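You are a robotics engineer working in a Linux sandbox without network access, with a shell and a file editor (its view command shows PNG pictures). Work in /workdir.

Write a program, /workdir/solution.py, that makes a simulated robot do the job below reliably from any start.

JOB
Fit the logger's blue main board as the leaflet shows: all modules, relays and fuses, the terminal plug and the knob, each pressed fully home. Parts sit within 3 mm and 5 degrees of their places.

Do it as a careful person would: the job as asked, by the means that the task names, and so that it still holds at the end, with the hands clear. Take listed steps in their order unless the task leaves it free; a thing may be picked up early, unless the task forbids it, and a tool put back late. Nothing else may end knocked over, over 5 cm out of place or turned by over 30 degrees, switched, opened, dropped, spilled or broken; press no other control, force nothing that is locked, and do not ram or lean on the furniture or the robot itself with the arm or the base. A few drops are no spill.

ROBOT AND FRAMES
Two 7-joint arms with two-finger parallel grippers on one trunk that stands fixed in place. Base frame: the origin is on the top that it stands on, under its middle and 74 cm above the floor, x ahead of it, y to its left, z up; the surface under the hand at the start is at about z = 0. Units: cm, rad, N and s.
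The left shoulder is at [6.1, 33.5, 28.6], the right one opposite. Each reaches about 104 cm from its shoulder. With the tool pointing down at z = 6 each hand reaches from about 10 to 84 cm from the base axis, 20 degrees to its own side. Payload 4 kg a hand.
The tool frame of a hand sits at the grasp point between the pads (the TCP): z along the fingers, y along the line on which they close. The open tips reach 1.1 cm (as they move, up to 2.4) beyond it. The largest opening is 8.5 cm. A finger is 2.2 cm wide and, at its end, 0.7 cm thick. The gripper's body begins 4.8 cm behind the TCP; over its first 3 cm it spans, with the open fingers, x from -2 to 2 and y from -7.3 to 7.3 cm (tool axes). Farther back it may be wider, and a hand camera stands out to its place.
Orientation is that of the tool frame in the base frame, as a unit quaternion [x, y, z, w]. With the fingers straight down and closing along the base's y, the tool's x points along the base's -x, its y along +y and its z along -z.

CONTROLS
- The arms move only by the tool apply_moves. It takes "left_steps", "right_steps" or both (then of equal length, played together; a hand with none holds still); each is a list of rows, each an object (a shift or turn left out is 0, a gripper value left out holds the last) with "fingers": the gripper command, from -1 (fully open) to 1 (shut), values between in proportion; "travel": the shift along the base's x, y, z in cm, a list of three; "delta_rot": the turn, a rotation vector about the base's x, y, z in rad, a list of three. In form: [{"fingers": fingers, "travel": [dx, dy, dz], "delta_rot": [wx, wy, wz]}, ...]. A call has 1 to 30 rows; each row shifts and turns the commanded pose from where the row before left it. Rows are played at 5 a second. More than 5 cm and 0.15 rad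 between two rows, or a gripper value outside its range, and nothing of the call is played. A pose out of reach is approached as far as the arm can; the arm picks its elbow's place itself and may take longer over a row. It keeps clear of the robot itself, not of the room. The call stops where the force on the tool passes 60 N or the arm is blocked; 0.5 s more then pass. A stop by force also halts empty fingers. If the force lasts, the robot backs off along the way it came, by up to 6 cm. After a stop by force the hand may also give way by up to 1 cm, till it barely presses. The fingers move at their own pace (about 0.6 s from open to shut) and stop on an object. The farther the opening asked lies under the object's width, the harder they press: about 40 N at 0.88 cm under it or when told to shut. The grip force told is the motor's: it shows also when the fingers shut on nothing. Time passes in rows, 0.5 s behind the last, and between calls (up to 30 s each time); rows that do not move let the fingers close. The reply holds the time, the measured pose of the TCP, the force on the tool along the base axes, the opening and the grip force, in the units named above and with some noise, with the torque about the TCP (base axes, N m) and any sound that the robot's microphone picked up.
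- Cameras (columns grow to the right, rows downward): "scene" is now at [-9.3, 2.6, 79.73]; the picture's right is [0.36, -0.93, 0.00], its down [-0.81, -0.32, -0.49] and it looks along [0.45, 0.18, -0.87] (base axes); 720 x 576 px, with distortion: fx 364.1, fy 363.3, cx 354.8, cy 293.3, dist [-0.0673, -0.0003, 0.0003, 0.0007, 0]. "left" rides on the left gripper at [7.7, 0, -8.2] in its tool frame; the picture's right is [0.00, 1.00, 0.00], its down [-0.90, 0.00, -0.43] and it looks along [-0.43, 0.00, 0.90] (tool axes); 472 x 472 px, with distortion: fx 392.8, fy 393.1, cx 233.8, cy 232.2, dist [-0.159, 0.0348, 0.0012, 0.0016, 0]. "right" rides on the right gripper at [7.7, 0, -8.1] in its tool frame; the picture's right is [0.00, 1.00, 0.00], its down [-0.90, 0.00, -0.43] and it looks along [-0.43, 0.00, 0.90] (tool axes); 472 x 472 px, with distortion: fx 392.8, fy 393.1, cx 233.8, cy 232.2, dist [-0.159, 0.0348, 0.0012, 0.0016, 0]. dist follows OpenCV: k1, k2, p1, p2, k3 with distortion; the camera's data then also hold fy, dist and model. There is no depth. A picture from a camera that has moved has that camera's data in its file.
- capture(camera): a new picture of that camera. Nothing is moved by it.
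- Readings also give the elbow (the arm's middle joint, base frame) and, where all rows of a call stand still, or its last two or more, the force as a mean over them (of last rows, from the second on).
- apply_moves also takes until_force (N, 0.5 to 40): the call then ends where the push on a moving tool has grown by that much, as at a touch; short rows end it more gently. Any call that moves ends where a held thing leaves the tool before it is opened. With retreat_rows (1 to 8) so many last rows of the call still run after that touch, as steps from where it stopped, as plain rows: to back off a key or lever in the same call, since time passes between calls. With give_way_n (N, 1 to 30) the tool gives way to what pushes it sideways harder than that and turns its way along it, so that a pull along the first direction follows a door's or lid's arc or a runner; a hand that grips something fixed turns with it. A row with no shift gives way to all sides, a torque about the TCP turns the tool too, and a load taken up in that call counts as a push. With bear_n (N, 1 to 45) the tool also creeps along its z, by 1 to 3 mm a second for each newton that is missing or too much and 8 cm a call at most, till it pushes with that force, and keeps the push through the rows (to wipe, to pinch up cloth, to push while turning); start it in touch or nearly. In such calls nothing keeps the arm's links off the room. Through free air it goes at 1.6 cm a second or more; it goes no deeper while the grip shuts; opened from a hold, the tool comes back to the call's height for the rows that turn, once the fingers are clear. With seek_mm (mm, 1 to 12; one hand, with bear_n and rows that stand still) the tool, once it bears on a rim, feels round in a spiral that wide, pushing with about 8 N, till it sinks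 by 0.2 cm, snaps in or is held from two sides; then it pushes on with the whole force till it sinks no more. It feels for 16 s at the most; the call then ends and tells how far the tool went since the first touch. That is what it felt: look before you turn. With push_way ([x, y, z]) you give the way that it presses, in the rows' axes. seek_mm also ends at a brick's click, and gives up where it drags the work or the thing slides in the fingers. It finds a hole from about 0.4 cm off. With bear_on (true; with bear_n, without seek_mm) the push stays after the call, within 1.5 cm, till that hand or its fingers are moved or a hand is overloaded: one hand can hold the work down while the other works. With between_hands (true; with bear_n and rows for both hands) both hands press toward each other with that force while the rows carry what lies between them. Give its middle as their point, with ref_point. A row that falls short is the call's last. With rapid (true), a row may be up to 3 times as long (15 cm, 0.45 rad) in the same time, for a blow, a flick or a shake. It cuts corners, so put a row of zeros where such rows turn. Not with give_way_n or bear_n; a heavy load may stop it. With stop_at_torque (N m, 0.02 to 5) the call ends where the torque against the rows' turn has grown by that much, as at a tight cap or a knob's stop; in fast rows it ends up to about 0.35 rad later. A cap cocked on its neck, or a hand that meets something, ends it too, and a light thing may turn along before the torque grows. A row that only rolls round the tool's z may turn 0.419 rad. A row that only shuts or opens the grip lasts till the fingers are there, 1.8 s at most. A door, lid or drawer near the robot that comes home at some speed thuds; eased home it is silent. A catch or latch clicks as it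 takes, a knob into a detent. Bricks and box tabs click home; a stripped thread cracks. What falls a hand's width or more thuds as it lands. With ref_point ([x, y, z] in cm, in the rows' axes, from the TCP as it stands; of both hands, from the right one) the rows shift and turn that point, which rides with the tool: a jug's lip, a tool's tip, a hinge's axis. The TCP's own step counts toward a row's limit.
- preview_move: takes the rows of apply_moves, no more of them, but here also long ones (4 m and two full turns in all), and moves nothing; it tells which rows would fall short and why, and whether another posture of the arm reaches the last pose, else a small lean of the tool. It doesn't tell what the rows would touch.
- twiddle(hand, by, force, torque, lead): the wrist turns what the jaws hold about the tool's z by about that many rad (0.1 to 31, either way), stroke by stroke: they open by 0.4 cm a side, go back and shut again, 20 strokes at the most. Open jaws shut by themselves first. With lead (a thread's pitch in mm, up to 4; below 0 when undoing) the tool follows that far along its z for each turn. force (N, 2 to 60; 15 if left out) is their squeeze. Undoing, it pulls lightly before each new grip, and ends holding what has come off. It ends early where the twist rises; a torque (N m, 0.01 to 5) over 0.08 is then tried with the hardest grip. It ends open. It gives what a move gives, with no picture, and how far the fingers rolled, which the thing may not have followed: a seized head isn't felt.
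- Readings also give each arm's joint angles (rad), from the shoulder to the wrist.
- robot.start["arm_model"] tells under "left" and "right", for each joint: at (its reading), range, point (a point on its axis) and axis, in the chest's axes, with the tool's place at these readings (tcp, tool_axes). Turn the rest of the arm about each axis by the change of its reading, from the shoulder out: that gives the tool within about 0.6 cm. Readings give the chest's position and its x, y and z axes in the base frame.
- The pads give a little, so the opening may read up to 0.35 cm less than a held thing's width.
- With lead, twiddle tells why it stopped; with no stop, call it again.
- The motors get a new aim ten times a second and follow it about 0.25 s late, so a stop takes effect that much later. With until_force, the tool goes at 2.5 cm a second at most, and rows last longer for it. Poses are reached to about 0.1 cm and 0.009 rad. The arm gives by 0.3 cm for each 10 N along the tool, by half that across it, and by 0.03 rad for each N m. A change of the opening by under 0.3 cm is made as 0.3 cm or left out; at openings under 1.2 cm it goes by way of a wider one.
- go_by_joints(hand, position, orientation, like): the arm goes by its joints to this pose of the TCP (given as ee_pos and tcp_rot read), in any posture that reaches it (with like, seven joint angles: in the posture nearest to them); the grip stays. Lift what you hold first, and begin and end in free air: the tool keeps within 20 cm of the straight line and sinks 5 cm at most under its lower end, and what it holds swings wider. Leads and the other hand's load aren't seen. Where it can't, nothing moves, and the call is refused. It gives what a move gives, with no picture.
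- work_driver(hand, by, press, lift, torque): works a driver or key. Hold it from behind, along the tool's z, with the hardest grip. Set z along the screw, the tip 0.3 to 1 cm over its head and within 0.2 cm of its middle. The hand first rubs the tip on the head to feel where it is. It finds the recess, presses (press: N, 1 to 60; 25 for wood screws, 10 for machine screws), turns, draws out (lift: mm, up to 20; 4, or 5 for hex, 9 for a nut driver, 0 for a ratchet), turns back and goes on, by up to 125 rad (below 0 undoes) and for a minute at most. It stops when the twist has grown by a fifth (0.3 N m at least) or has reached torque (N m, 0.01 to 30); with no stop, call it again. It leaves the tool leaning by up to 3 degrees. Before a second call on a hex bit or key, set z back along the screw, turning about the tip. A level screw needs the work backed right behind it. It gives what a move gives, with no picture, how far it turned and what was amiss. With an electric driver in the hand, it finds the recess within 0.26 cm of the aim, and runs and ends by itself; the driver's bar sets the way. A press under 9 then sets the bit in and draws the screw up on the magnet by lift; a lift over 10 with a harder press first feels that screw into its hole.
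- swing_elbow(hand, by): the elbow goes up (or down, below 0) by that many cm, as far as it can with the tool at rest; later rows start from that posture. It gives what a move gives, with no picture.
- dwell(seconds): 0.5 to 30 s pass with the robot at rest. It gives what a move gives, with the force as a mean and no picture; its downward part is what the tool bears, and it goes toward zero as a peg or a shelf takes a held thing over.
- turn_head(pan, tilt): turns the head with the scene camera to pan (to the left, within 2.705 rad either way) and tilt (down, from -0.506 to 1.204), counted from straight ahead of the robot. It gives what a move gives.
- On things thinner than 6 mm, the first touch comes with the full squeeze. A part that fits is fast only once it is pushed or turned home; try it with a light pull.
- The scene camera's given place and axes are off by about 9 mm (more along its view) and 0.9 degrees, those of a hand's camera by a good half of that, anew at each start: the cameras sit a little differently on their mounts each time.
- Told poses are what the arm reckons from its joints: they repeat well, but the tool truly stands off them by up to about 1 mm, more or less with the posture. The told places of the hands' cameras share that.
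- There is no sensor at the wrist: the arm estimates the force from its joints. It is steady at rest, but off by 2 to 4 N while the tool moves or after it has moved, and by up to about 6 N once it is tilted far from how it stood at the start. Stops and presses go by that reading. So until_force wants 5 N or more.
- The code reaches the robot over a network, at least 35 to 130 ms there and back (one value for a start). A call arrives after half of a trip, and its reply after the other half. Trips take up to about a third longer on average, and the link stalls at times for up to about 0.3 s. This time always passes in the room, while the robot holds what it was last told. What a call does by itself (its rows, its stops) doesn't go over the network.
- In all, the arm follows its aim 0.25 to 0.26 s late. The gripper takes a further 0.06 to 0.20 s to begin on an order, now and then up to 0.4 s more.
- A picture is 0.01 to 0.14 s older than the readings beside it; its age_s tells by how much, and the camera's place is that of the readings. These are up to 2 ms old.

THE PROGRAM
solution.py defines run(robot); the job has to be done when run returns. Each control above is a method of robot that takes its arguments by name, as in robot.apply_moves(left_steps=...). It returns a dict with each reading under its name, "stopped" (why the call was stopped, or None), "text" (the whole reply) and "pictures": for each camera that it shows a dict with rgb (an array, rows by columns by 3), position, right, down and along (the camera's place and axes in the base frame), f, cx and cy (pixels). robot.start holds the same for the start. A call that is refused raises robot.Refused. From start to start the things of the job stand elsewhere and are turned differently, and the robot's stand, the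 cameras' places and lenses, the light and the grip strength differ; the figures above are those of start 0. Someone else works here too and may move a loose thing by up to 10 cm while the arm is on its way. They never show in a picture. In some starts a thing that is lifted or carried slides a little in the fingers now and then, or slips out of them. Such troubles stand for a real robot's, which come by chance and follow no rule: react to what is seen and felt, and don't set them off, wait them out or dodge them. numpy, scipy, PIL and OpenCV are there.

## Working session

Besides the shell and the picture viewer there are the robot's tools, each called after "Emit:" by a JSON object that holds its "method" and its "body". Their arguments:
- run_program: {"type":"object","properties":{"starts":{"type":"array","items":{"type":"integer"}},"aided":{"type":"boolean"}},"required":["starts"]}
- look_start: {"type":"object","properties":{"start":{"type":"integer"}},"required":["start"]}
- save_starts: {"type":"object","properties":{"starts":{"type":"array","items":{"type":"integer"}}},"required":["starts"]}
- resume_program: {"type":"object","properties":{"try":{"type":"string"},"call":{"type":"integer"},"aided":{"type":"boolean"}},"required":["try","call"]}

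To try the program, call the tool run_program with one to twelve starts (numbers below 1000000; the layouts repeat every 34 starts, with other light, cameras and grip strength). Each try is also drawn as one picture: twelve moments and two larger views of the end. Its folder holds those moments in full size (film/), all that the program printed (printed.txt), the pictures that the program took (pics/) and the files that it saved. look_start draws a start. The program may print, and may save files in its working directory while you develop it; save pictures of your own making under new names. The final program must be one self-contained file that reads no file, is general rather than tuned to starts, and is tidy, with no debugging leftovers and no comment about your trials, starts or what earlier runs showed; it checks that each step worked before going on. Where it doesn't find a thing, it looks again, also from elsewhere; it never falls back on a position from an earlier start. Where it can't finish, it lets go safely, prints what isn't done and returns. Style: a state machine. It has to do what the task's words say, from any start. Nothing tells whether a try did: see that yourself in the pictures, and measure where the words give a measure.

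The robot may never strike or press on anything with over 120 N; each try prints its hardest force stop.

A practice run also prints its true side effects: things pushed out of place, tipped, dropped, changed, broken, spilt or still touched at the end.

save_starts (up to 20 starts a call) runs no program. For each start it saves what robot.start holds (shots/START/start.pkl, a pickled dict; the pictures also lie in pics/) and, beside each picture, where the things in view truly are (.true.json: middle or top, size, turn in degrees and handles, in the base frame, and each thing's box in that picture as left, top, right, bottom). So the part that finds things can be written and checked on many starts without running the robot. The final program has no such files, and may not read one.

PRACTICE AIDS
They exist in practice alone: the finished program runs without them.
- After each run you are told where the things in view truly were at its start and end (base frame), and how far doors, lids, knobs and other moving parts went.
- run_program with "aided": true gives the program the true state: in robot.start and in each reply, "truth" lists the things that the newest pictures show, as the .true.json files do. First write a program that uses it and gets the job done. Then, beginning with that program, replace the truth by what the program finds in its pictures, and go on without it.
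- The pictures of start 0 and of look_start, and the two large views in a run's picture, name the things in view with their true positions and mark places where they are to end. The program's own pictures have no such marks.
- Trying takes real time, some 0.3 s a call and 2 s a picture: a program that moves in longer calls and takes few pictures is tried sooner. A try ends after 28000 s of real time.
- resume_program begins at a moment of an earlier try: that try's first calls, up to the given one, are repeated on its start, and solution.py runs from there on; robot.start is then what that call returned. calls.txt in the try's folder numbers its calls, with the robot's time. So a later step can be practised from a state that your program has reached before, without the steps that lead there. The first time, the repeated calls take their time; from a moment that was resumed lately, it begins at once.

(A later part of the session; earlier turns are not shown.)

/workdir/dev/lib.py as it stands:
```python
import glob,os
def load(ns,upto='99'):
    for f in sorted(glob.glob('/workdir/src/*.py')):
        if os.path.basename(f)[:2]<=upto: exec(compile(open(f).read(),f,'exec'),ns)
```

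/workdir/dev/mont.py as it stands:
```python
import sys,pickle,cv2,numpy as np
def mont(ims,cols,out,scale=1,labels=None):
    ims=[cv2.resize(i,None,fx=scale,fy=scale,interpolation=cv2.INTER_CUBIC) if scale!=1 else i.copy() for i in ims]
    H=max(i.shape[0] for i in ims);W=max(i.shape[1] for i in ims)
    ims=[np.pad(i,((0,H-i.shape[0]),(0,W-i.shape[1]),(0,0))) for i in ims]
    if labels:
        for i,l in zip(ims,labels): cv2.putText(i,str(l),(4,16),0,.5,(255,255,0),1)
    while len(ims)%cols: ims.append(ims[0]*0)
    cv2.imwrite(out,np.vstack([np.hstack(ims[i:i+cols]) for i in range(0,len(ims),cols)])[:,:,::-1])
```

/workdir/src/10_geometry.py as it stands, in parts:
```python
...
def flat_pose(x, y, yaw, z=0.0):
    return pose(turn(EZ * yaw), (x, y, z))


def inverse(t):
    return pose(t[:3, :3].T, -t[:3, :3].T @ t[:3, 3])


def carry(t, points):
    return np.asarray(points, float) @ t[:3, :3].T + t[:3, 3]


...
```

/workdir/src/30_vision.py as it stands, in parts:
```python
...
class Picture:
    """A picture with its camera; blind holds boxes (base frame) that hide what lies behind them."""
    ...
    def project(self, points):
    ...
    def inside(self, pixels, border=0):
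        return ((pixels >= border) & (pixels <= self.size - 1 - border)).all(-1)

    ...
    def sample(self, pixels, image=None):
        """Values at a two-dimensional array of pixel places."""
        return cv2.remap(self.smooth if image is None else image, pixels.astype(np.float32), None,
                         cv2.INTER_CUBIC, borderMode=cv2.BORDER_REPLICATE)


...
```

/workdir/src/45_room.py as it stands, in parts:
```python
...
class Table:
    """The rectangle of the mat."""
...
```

View /workdir/viz/a.png

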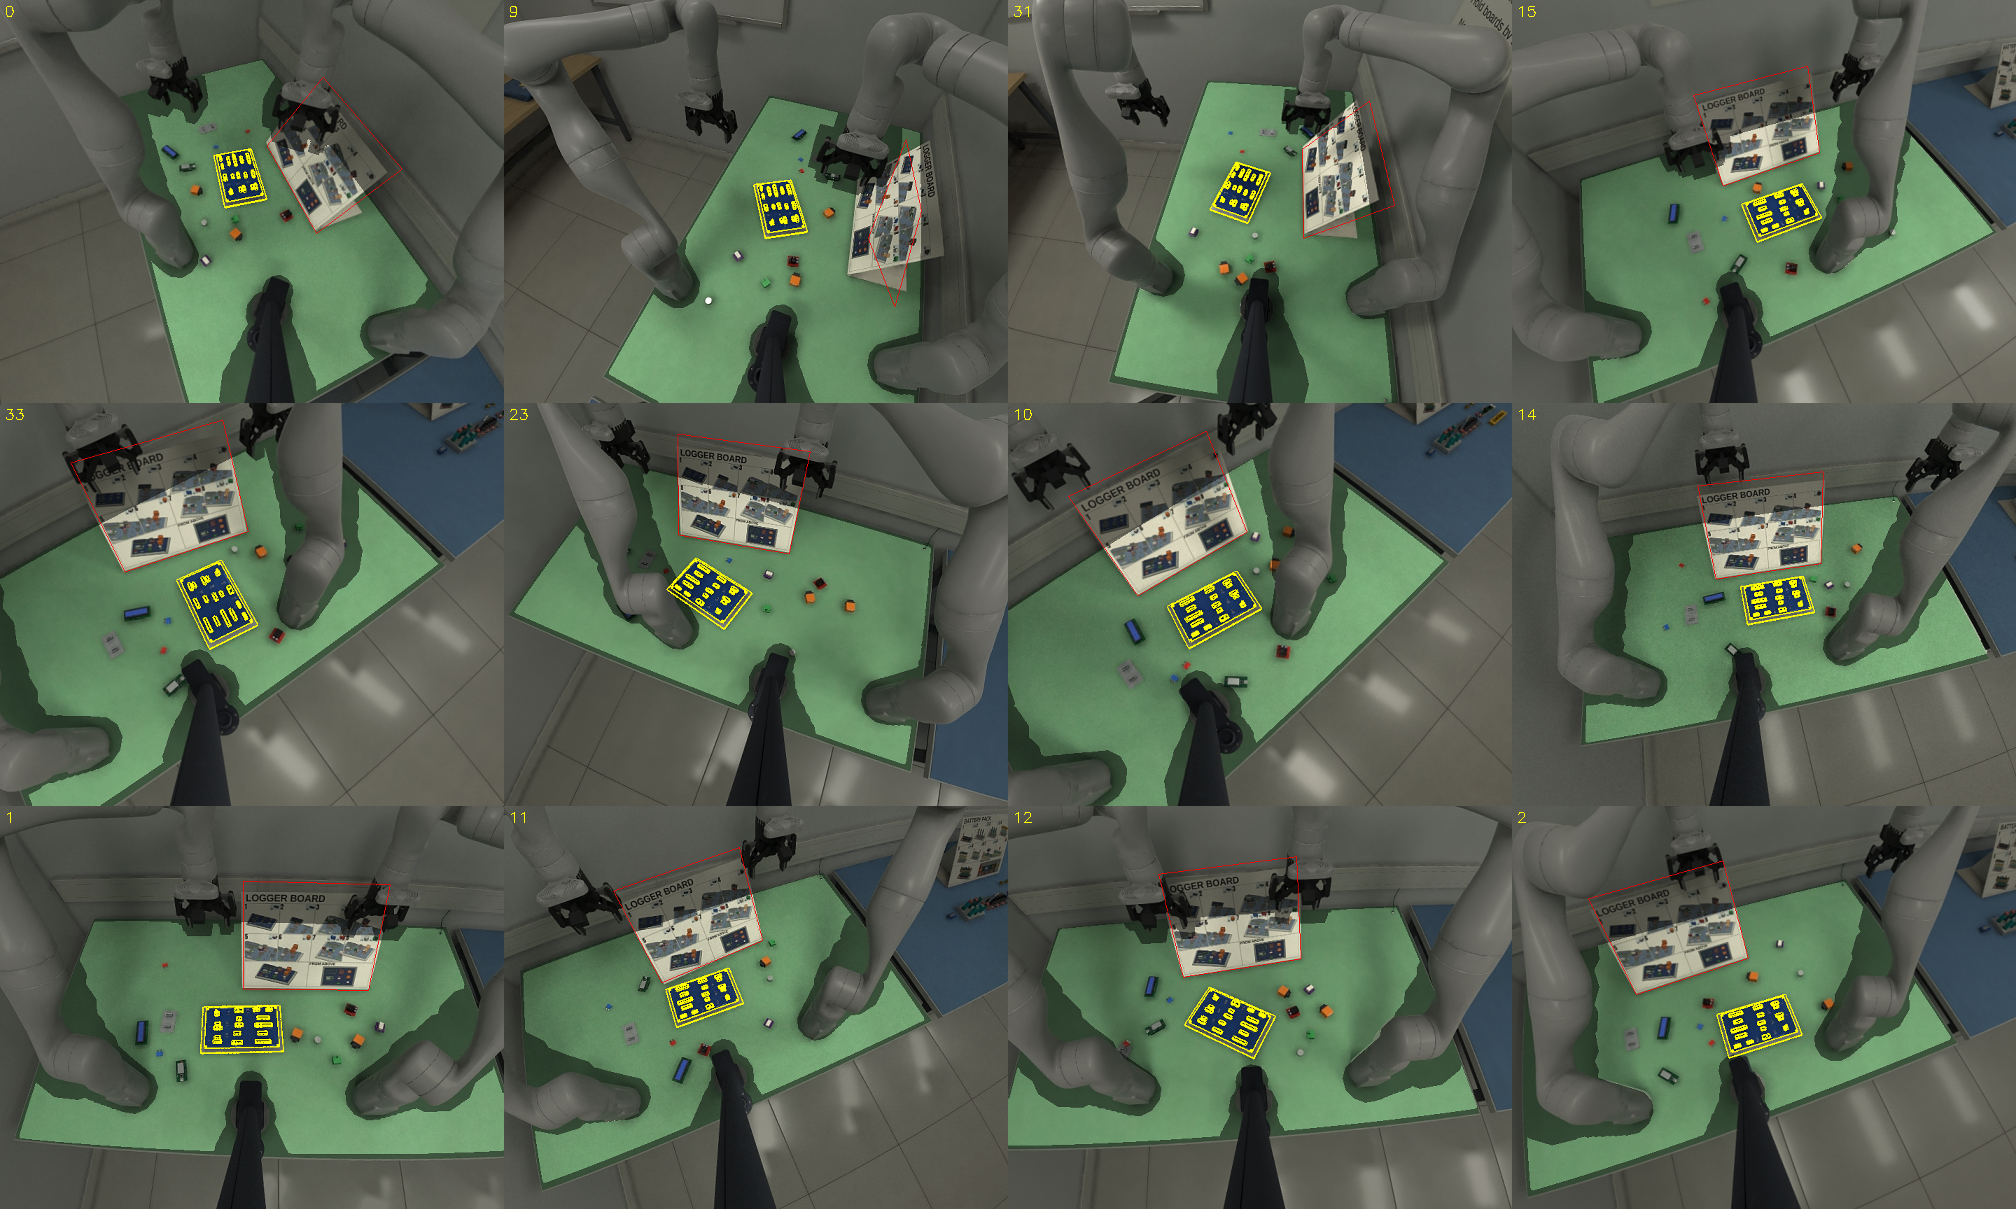

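```bash
cd /workdir; cat > /tmp/w.py <<'E'
import sys,pickle;sys.path.insert(0,'/workdir/dev')
import lib;lib.load(globals(),'49')
from mont import mont
TB=pickle.load(open('dev/tables.pkl','rb'));ALL=pickle.load(open('/workdir/dev/allt.pkl','rb'))
ims=[];lab=[]
for n,cam in ((31,'scene'),(9,'scene'),(0,'scene'),(1,'scene'),(14,'scene'),(4,'scene'),(1,'left'),(3,'right'),(8,'right'),(6,'right')):
    s=pickle.load(open('shots/%d/start.pkl'%n,'rb'));pic=Picture(s['pictures'][cam]);tb=Table([Picture(s['pictures']['scene'])])
    t=[t for t in ALL[n] if 'leaflet' in t['name']][0];L=flat_pose(*t['centre'][:2],np.radians(t['yaw']))
    q=max(range(4),key=lambda q:(tb.place@flat_pose(0,0,q*np.pi/2))[:3,0]@L[:3,1]);F=tb.place@flat_pose(0,0,q*np.pi/2);e=np.roll(tb.half,q)[0]
    Z,Y=np.meshgrid(np.arange(35,-5,-.1),np.arange(70,-70,-.4),indexing='ij')
    P=carry(F,np.stack([0*Y+e,Y,Z],-1));im=np.clip(pic.sample(pic.project(P))*pic.inside(pic.project(P))[...,None]*1.3,0,255).astype(np.uint8)
    for z in range(0,35,5): cv2.putText(im,str(z),(0,int((35-z)*10)+4),0,.4,(255,0,0));im[int((35-z)*10),::8]=(255,0,0)
    c=carry(inverse(F),pic.eye);ims.append(im);lab.append('%d %s d=%.0f h=%.0f'%(n,cam,e-c[0],c[2]))
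mont(ims,5,'viz/a.png',1,lab)
E
python3 /tmp/w.py
```

```text
(no output)
```

View /workdir/viz/a.png

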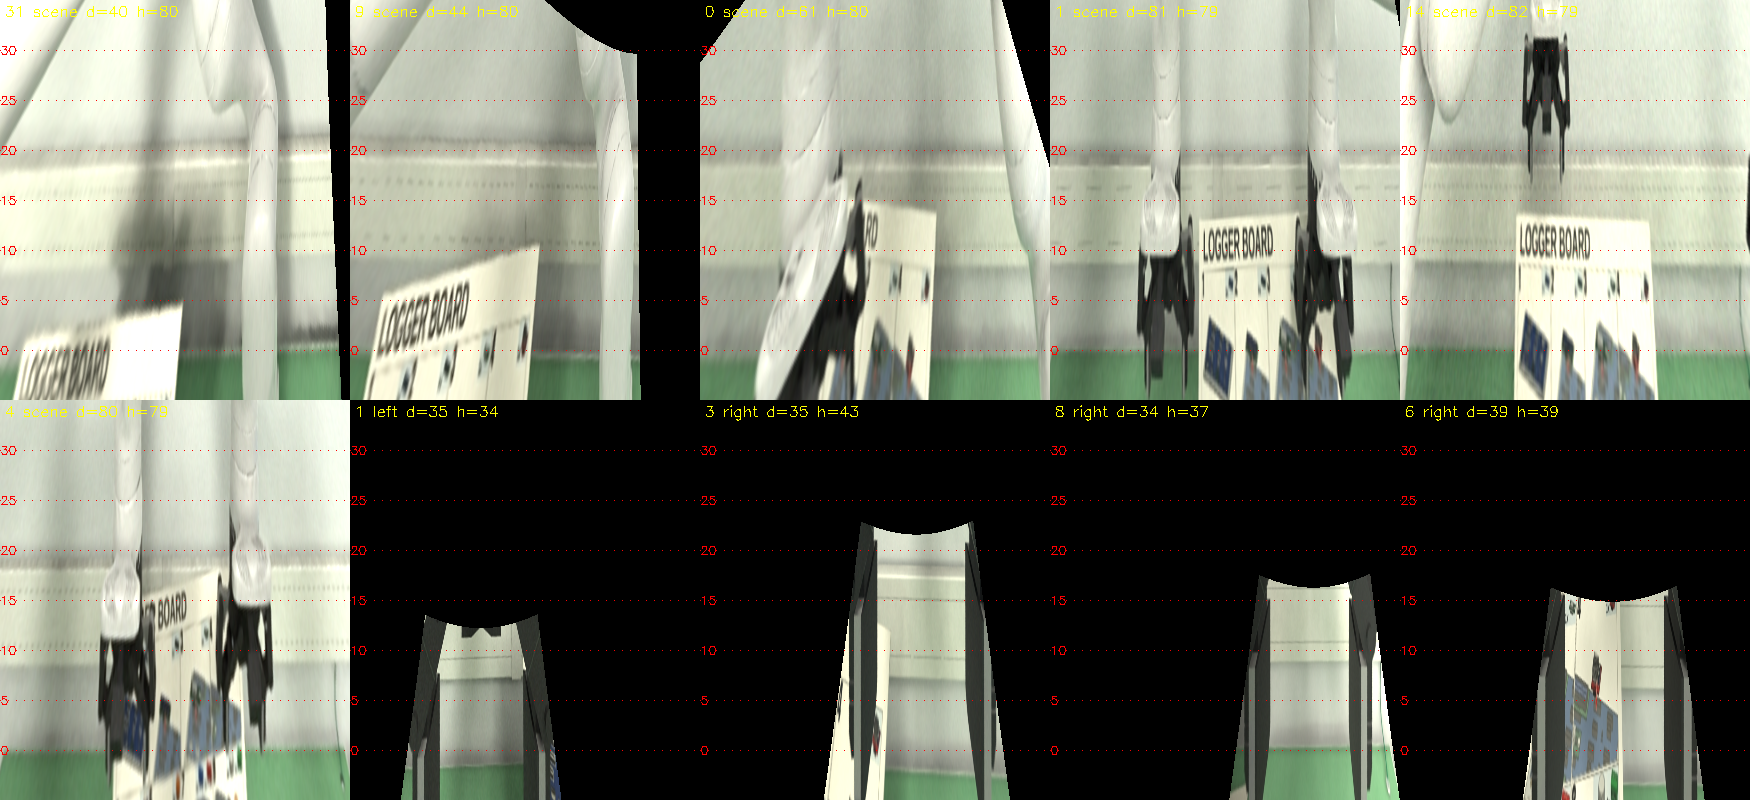

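```bash
cd /workdir; ls runs/011_start4 runs/011_start4/pics | head -40; head -c 2500 runs/011_start4/calls.txt; echo; cat runs/011_start4/pics/$(ls runs/011_start4/pics | grep json | head -5 | tail -1); du -sh runs; df -h . | tail -1; python3 - <<'E'
import pickle
L=pickle.load(open('/workdir/runs/011_start4/log.pkl','rb'))
print({k:v for k,v in L[-1][3].items() if k not in ('truth',)})
print({k:v for k,v in L[-1][2].items() if k!='rgb'})
E
cat solution.py | head -80
```

```text
runs/011_start4:
calls.txt
film
film.png
log.pkl
pics
printed.txt
solution.py

runs/011_start4/pics:
000_left.json
000_left.png
000_right.json
000_right.png
000_scene.json
000_scene.png
009_right.json
009_right.png
013_right.json
013_right.png
016_right.json
016_right.png
022_right.json
022_right.png
046_right.json
046_right.png
050_right.json
050_right.png
052_right.json
052_right.png
057_right.json
057_right.png
060_right.json
060_right.png
075_right.json
075_right.png
079_right.json
079_right.png
082_right.json
082_right.png
1 1.2 s apply_moves
2 4.4 s go_by_joints
3 7.7 s go_by_joints
4 10.9 s go_by_joints
5 12.1 s apply_moves
6 15.8 s go_by_joints
7 15.8 s capture
8 17.5 s apply_moves
9 18.5 s apply_moves
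10 19.9 s apply_moves
11 20.0 s capture
12 23.6 s dwell
13 23.7 s capture
14 27.3 s dwell
15 29.9 s go_by_joints
16 32.5 s go_by_joints
17 33.7 s apply_moves
18 33.8 s capture
19 34.6 s apply_moves
20 35.4 s apply_moves
21 36.2 s apply_moves
22 37.0 s apply_moves
23 37.8 s apply_moves
24 38.5 s apply_moves
25 39.3 s apply_moves
26 40.1 s apply_moves
27 40.9 s apply_moves
28 41.7 s apply_moves
29 42.5 s apply_moves
30 43.3 s apply_moves
31 44.0 s apply_moves
32 44.8 s apply_moves
33 45.6 s apply_moves
34 46.4 s apply_moves
35 47.2 s apply_moves
36 48.0 s apply_moves
37 48.8 s apply_moves
38 49.6 s apply_moves
39 49.7 s capture
40 51.5 s apply_moves
41 52.7 s apply_moves
42 52.8 s capture
43 54.2 s apply_moves
44 54.3 s capture
45 58.6 s apply_moves
46 59.8 s apply_moves
47 61.2 s apply_moves
48 61.3 s capture
49 64.9 s dwell
50 65.0 s capture
51 68.6 s dwell
52 71.9 s go_by_joints
53 75.2 s go_by_joints
54 77.4 s go_by_joints
55 79.8 s go_by_joints
56 81.0 s apply_moves
57 82.2 s apply_moves
58 85.0 s go_by_joints
59 88.0 s go_by_joints
60 91.0 s go_by_joints
61 91.1 s capture
62 92.7 s apply_moves
63 93.9 s apply_moves
64 95.1 s apply_moves
65 95.2 s capture
66 98.8 s dwell
67 98.9 s capture
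68 102.6 s dwell
69 104.5 s go_by_joints
70 105.7 s apply_moves
71 105.8 s capture
72 106.6 s apply_moves
73 107.4 s apply_moves
74 108.2 s apply_moves
75 109.0 s apply_moves
76 109.8 s apply_moves
77 110.6 s apply_moves
78 111.4 s apply_moves
79 112.2 s apply_moves
80 113.0 s apply_moves
81 113.7 s apply_moves
82 114.5 s apply_moves
83 115.3 s apply_moves
84 116.1 s apply_moves
85 116.9 s apply_moves
86 117.7 s apply_moves
87 118.5 s apply_moves
88 119.3 s apply_moves
89 120.1 s apply_moves
90 120.8 s apply_moves
91 121.7 s apply_moves
92 122.4 s apply_moves
93 123.2 s apply_moves
94 124.0 s apply_moves
95 124.8 s apply_moves
96 125.6 s apply_moves
97 125.7 s capture
98 127.5 s apply_moves
99 128.7 s apply_moves
100 128.8 s capture

{"position": [35.02, -28.52, 17.7], "right": [0.935, 0.3546, 0.003], "down": [0.3191, -0.8451, 0.429], "along": [0.1547, -0.4001, -0.9033], "f": 392.8, "cx": 233.8, "cy": 232.2, "fy": 393.1, "dist": [-0.159, 0.0348, 0.0012, 0.0016, 0], "model": "radial", "age_s": 0.013}161M	runs
/dev/vda        252G  1.8G   80G   3% /
{'stopped': None, 'time': 128.7, 'left_ee_pos': [49.03, 46.12, 62.87], 'left_tcp_rot': [0.938, 0.143, 0.312, -0.048], 'left_contact_force': [0.1, -0.1, -3.5], 'left_moment': [-0.18, -0.31, -0.02], 'left_width': 8.52, 'left_grip_force': 0.0, 'left_joint angles': [-0.398, 0.003, -0.101, 0.995, 0.005, 1.501, -0.005], 'left_elbow': [5.89, 33.48, 70.7], 'right_ee_pos': [25.93, -5.9, 9.87], 'right_tcp_rot': [0.677, 0.736, 0.002, -0.003], 'right_contact_force': [0.8, 0.4, -0.3], 'right_moment': [-0.15, 0.16, -0.08], 'right_width': 3.04, 'right_grip_force': 0.1, 'right_joint angles': [0.286, 0.583, -0.89, 2.147, 0.698, 0.723, 0.007], 'right_elbow': [28.01, -27.29, 64.0], "right joints allow a turn about the tool's z of": [4.887, -3.665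], 'chest position': [-0.0, 0.01, 28.59], 'chest axes': [[1.0, 0.0, 0.0], [0.0, 1.0, 0.0], [0.0, 0.0, 1.0]], 'head pan, tilt': [0.171, 1.201]}
{'position': array([25.34,  1.79, 18.11]), 'right': array([ 0.9966,  0.0819, -0.0021]), 'down': array([ 0.075 , -0.9029,  0.4232]), 'along': array([ 0.0328, -0.422 , -0.906 ]), 'f': 392.8, 'cx': 233.8, 'cy': 232.2, 'fy': 393.1, 'dist': array([-0.159 ,  0.0348,  0.0012,  0.0016,  0.    ]), 'model': 'radial', 'age_s': 0.025}
import sys
sys.path.insert(0,'/workdir/dev')
from exp1 import *
def run(robot):
    g=X(robot,4);g.he=pickle.load(open('/workdir/dev/board.pkl','rb'))[2]
    g.last=robot.apply_moves(left_steps=[{'travel':[-2,0,3]}]*3,right_steps=[{'travel':[-2,0,3]}]*3)
    g.park('left');h='right';B=g.true_pose('blue main board',BOARD)
    for name,key,step,w,yaw,x0,z0 in(('red driver module','driver',2,2.0,0,-.39,1.15),('purple shunt module','shunt',3,1.2,0,-.2,1.1),('silver knob','knob',9,2.,0,0,.4)):
        m=MODELS[key];P=g.true_pose(name,m);g.width(h,w+1.4)
        G_=pose(turn(EZ*yaw)@DOWN,(x0,0,z0+tip_reach(w)))
        if not g.goto(h,raised(P@G_,6)):
            G_=G_@HALF_TURN;g.goto(h,raised(P@G_,6))
        pic=g.pic(h);f=fit_pose([pic],m,P,looseness(np.eye(4),[.3,.3,.05],[.003,.003,.05]),(8,6,4,3,2));print('part',f.support,difference(f.place,P,P[:3,3]));P=f.place
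        g.glide(h,P@G_,1.5,'down')
        H=inverse(g.tool(h))@P
        g.rows(h,[{'fingers':1}],'shut')
        g.glide(h,raised(g.tool(h),6),2,'lift')
        for k in range(2):
            pic=g.pic(h);f=fit_pose([pic],m,g.tool(h)@H,looseness(g.tool(h),[.1,.2,.1],[.01,.02,.01]),(6,4,3,2));print('in hand',f.support,difference(inverse(g.tool(h))@f.place,H));H=inverse(g.tool(h))@f.place
            g.last=robot.dwell(seconds=3)
        seat=lambda: B@flat_pose(*STEPS[step][1:],0,3.5 if key=='knob' else 1.9)
        g.goto(h,raised(seat()@inverse(H),5));g.glide(h,raised(seat()@inverse(H),1.6),1.5)
        if g.last[h+'_width']<.5: print('LOST');continue
        for k in range(1):
            pic=g.pic(h,m.hull.moved(g.tool(h)@H).grown(.1));f=fit_pose([pic],BOARD,B,looseness(B,[.3,.3,.2],[.01,.01,.02]),(6,4,3,2));print('board',f.support,difference(f.place,B,B[:3,3]));B=f.place
            pic.blind=pic.blind[:8];f=fit_pose([pic],m,g.tool(h)@H,looseness(g.tool(h),[.1,.1,.1],[.01,.02,.01]),(4,3,2),None);print('in hand',f.support,difference(inverse(g.tool(h))@f.place,H));H=inverse(g.tool(h))@f.place
            g.glide(h,raised(seat()@inverse(H),1.0),1,'align')
        for k in range(30):
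            g.rows(h,[{'travel':[0,0,-.15]}]+[{}]*0,'push');print('    rel',difference(g.tool(h)@H,seat(),seat()[:3,3]))
            extra=[l for l in g.last['text'].split('\n') if not l.startswith(('time','left','right','chest','head'))]
            if extra: print(extra,[k for k in g.last if not k.startswith(('left','right'))])
            if g.last[h+'_contact_force'][2]>40: break
        g.pic(h)
        g.width(h,w+1);g.glide(h,raised(g.tool(h),6),2,'lift');pic=g.pic(h)
        f=fit_pose([pic],BOARD,B,looseness(B,[.3,.3,.2],[.01,.01,.02]),(6,4,3,2));B=f.place
        f=fit_pose([pic],m,seat(),looseness(B,[.05,.05,.5],[.01,.01,.01]),(8,6,4,3,2),'board');print('seated',f.support,(inverse(B)@f.place)[:3,3])
    g.save()
```

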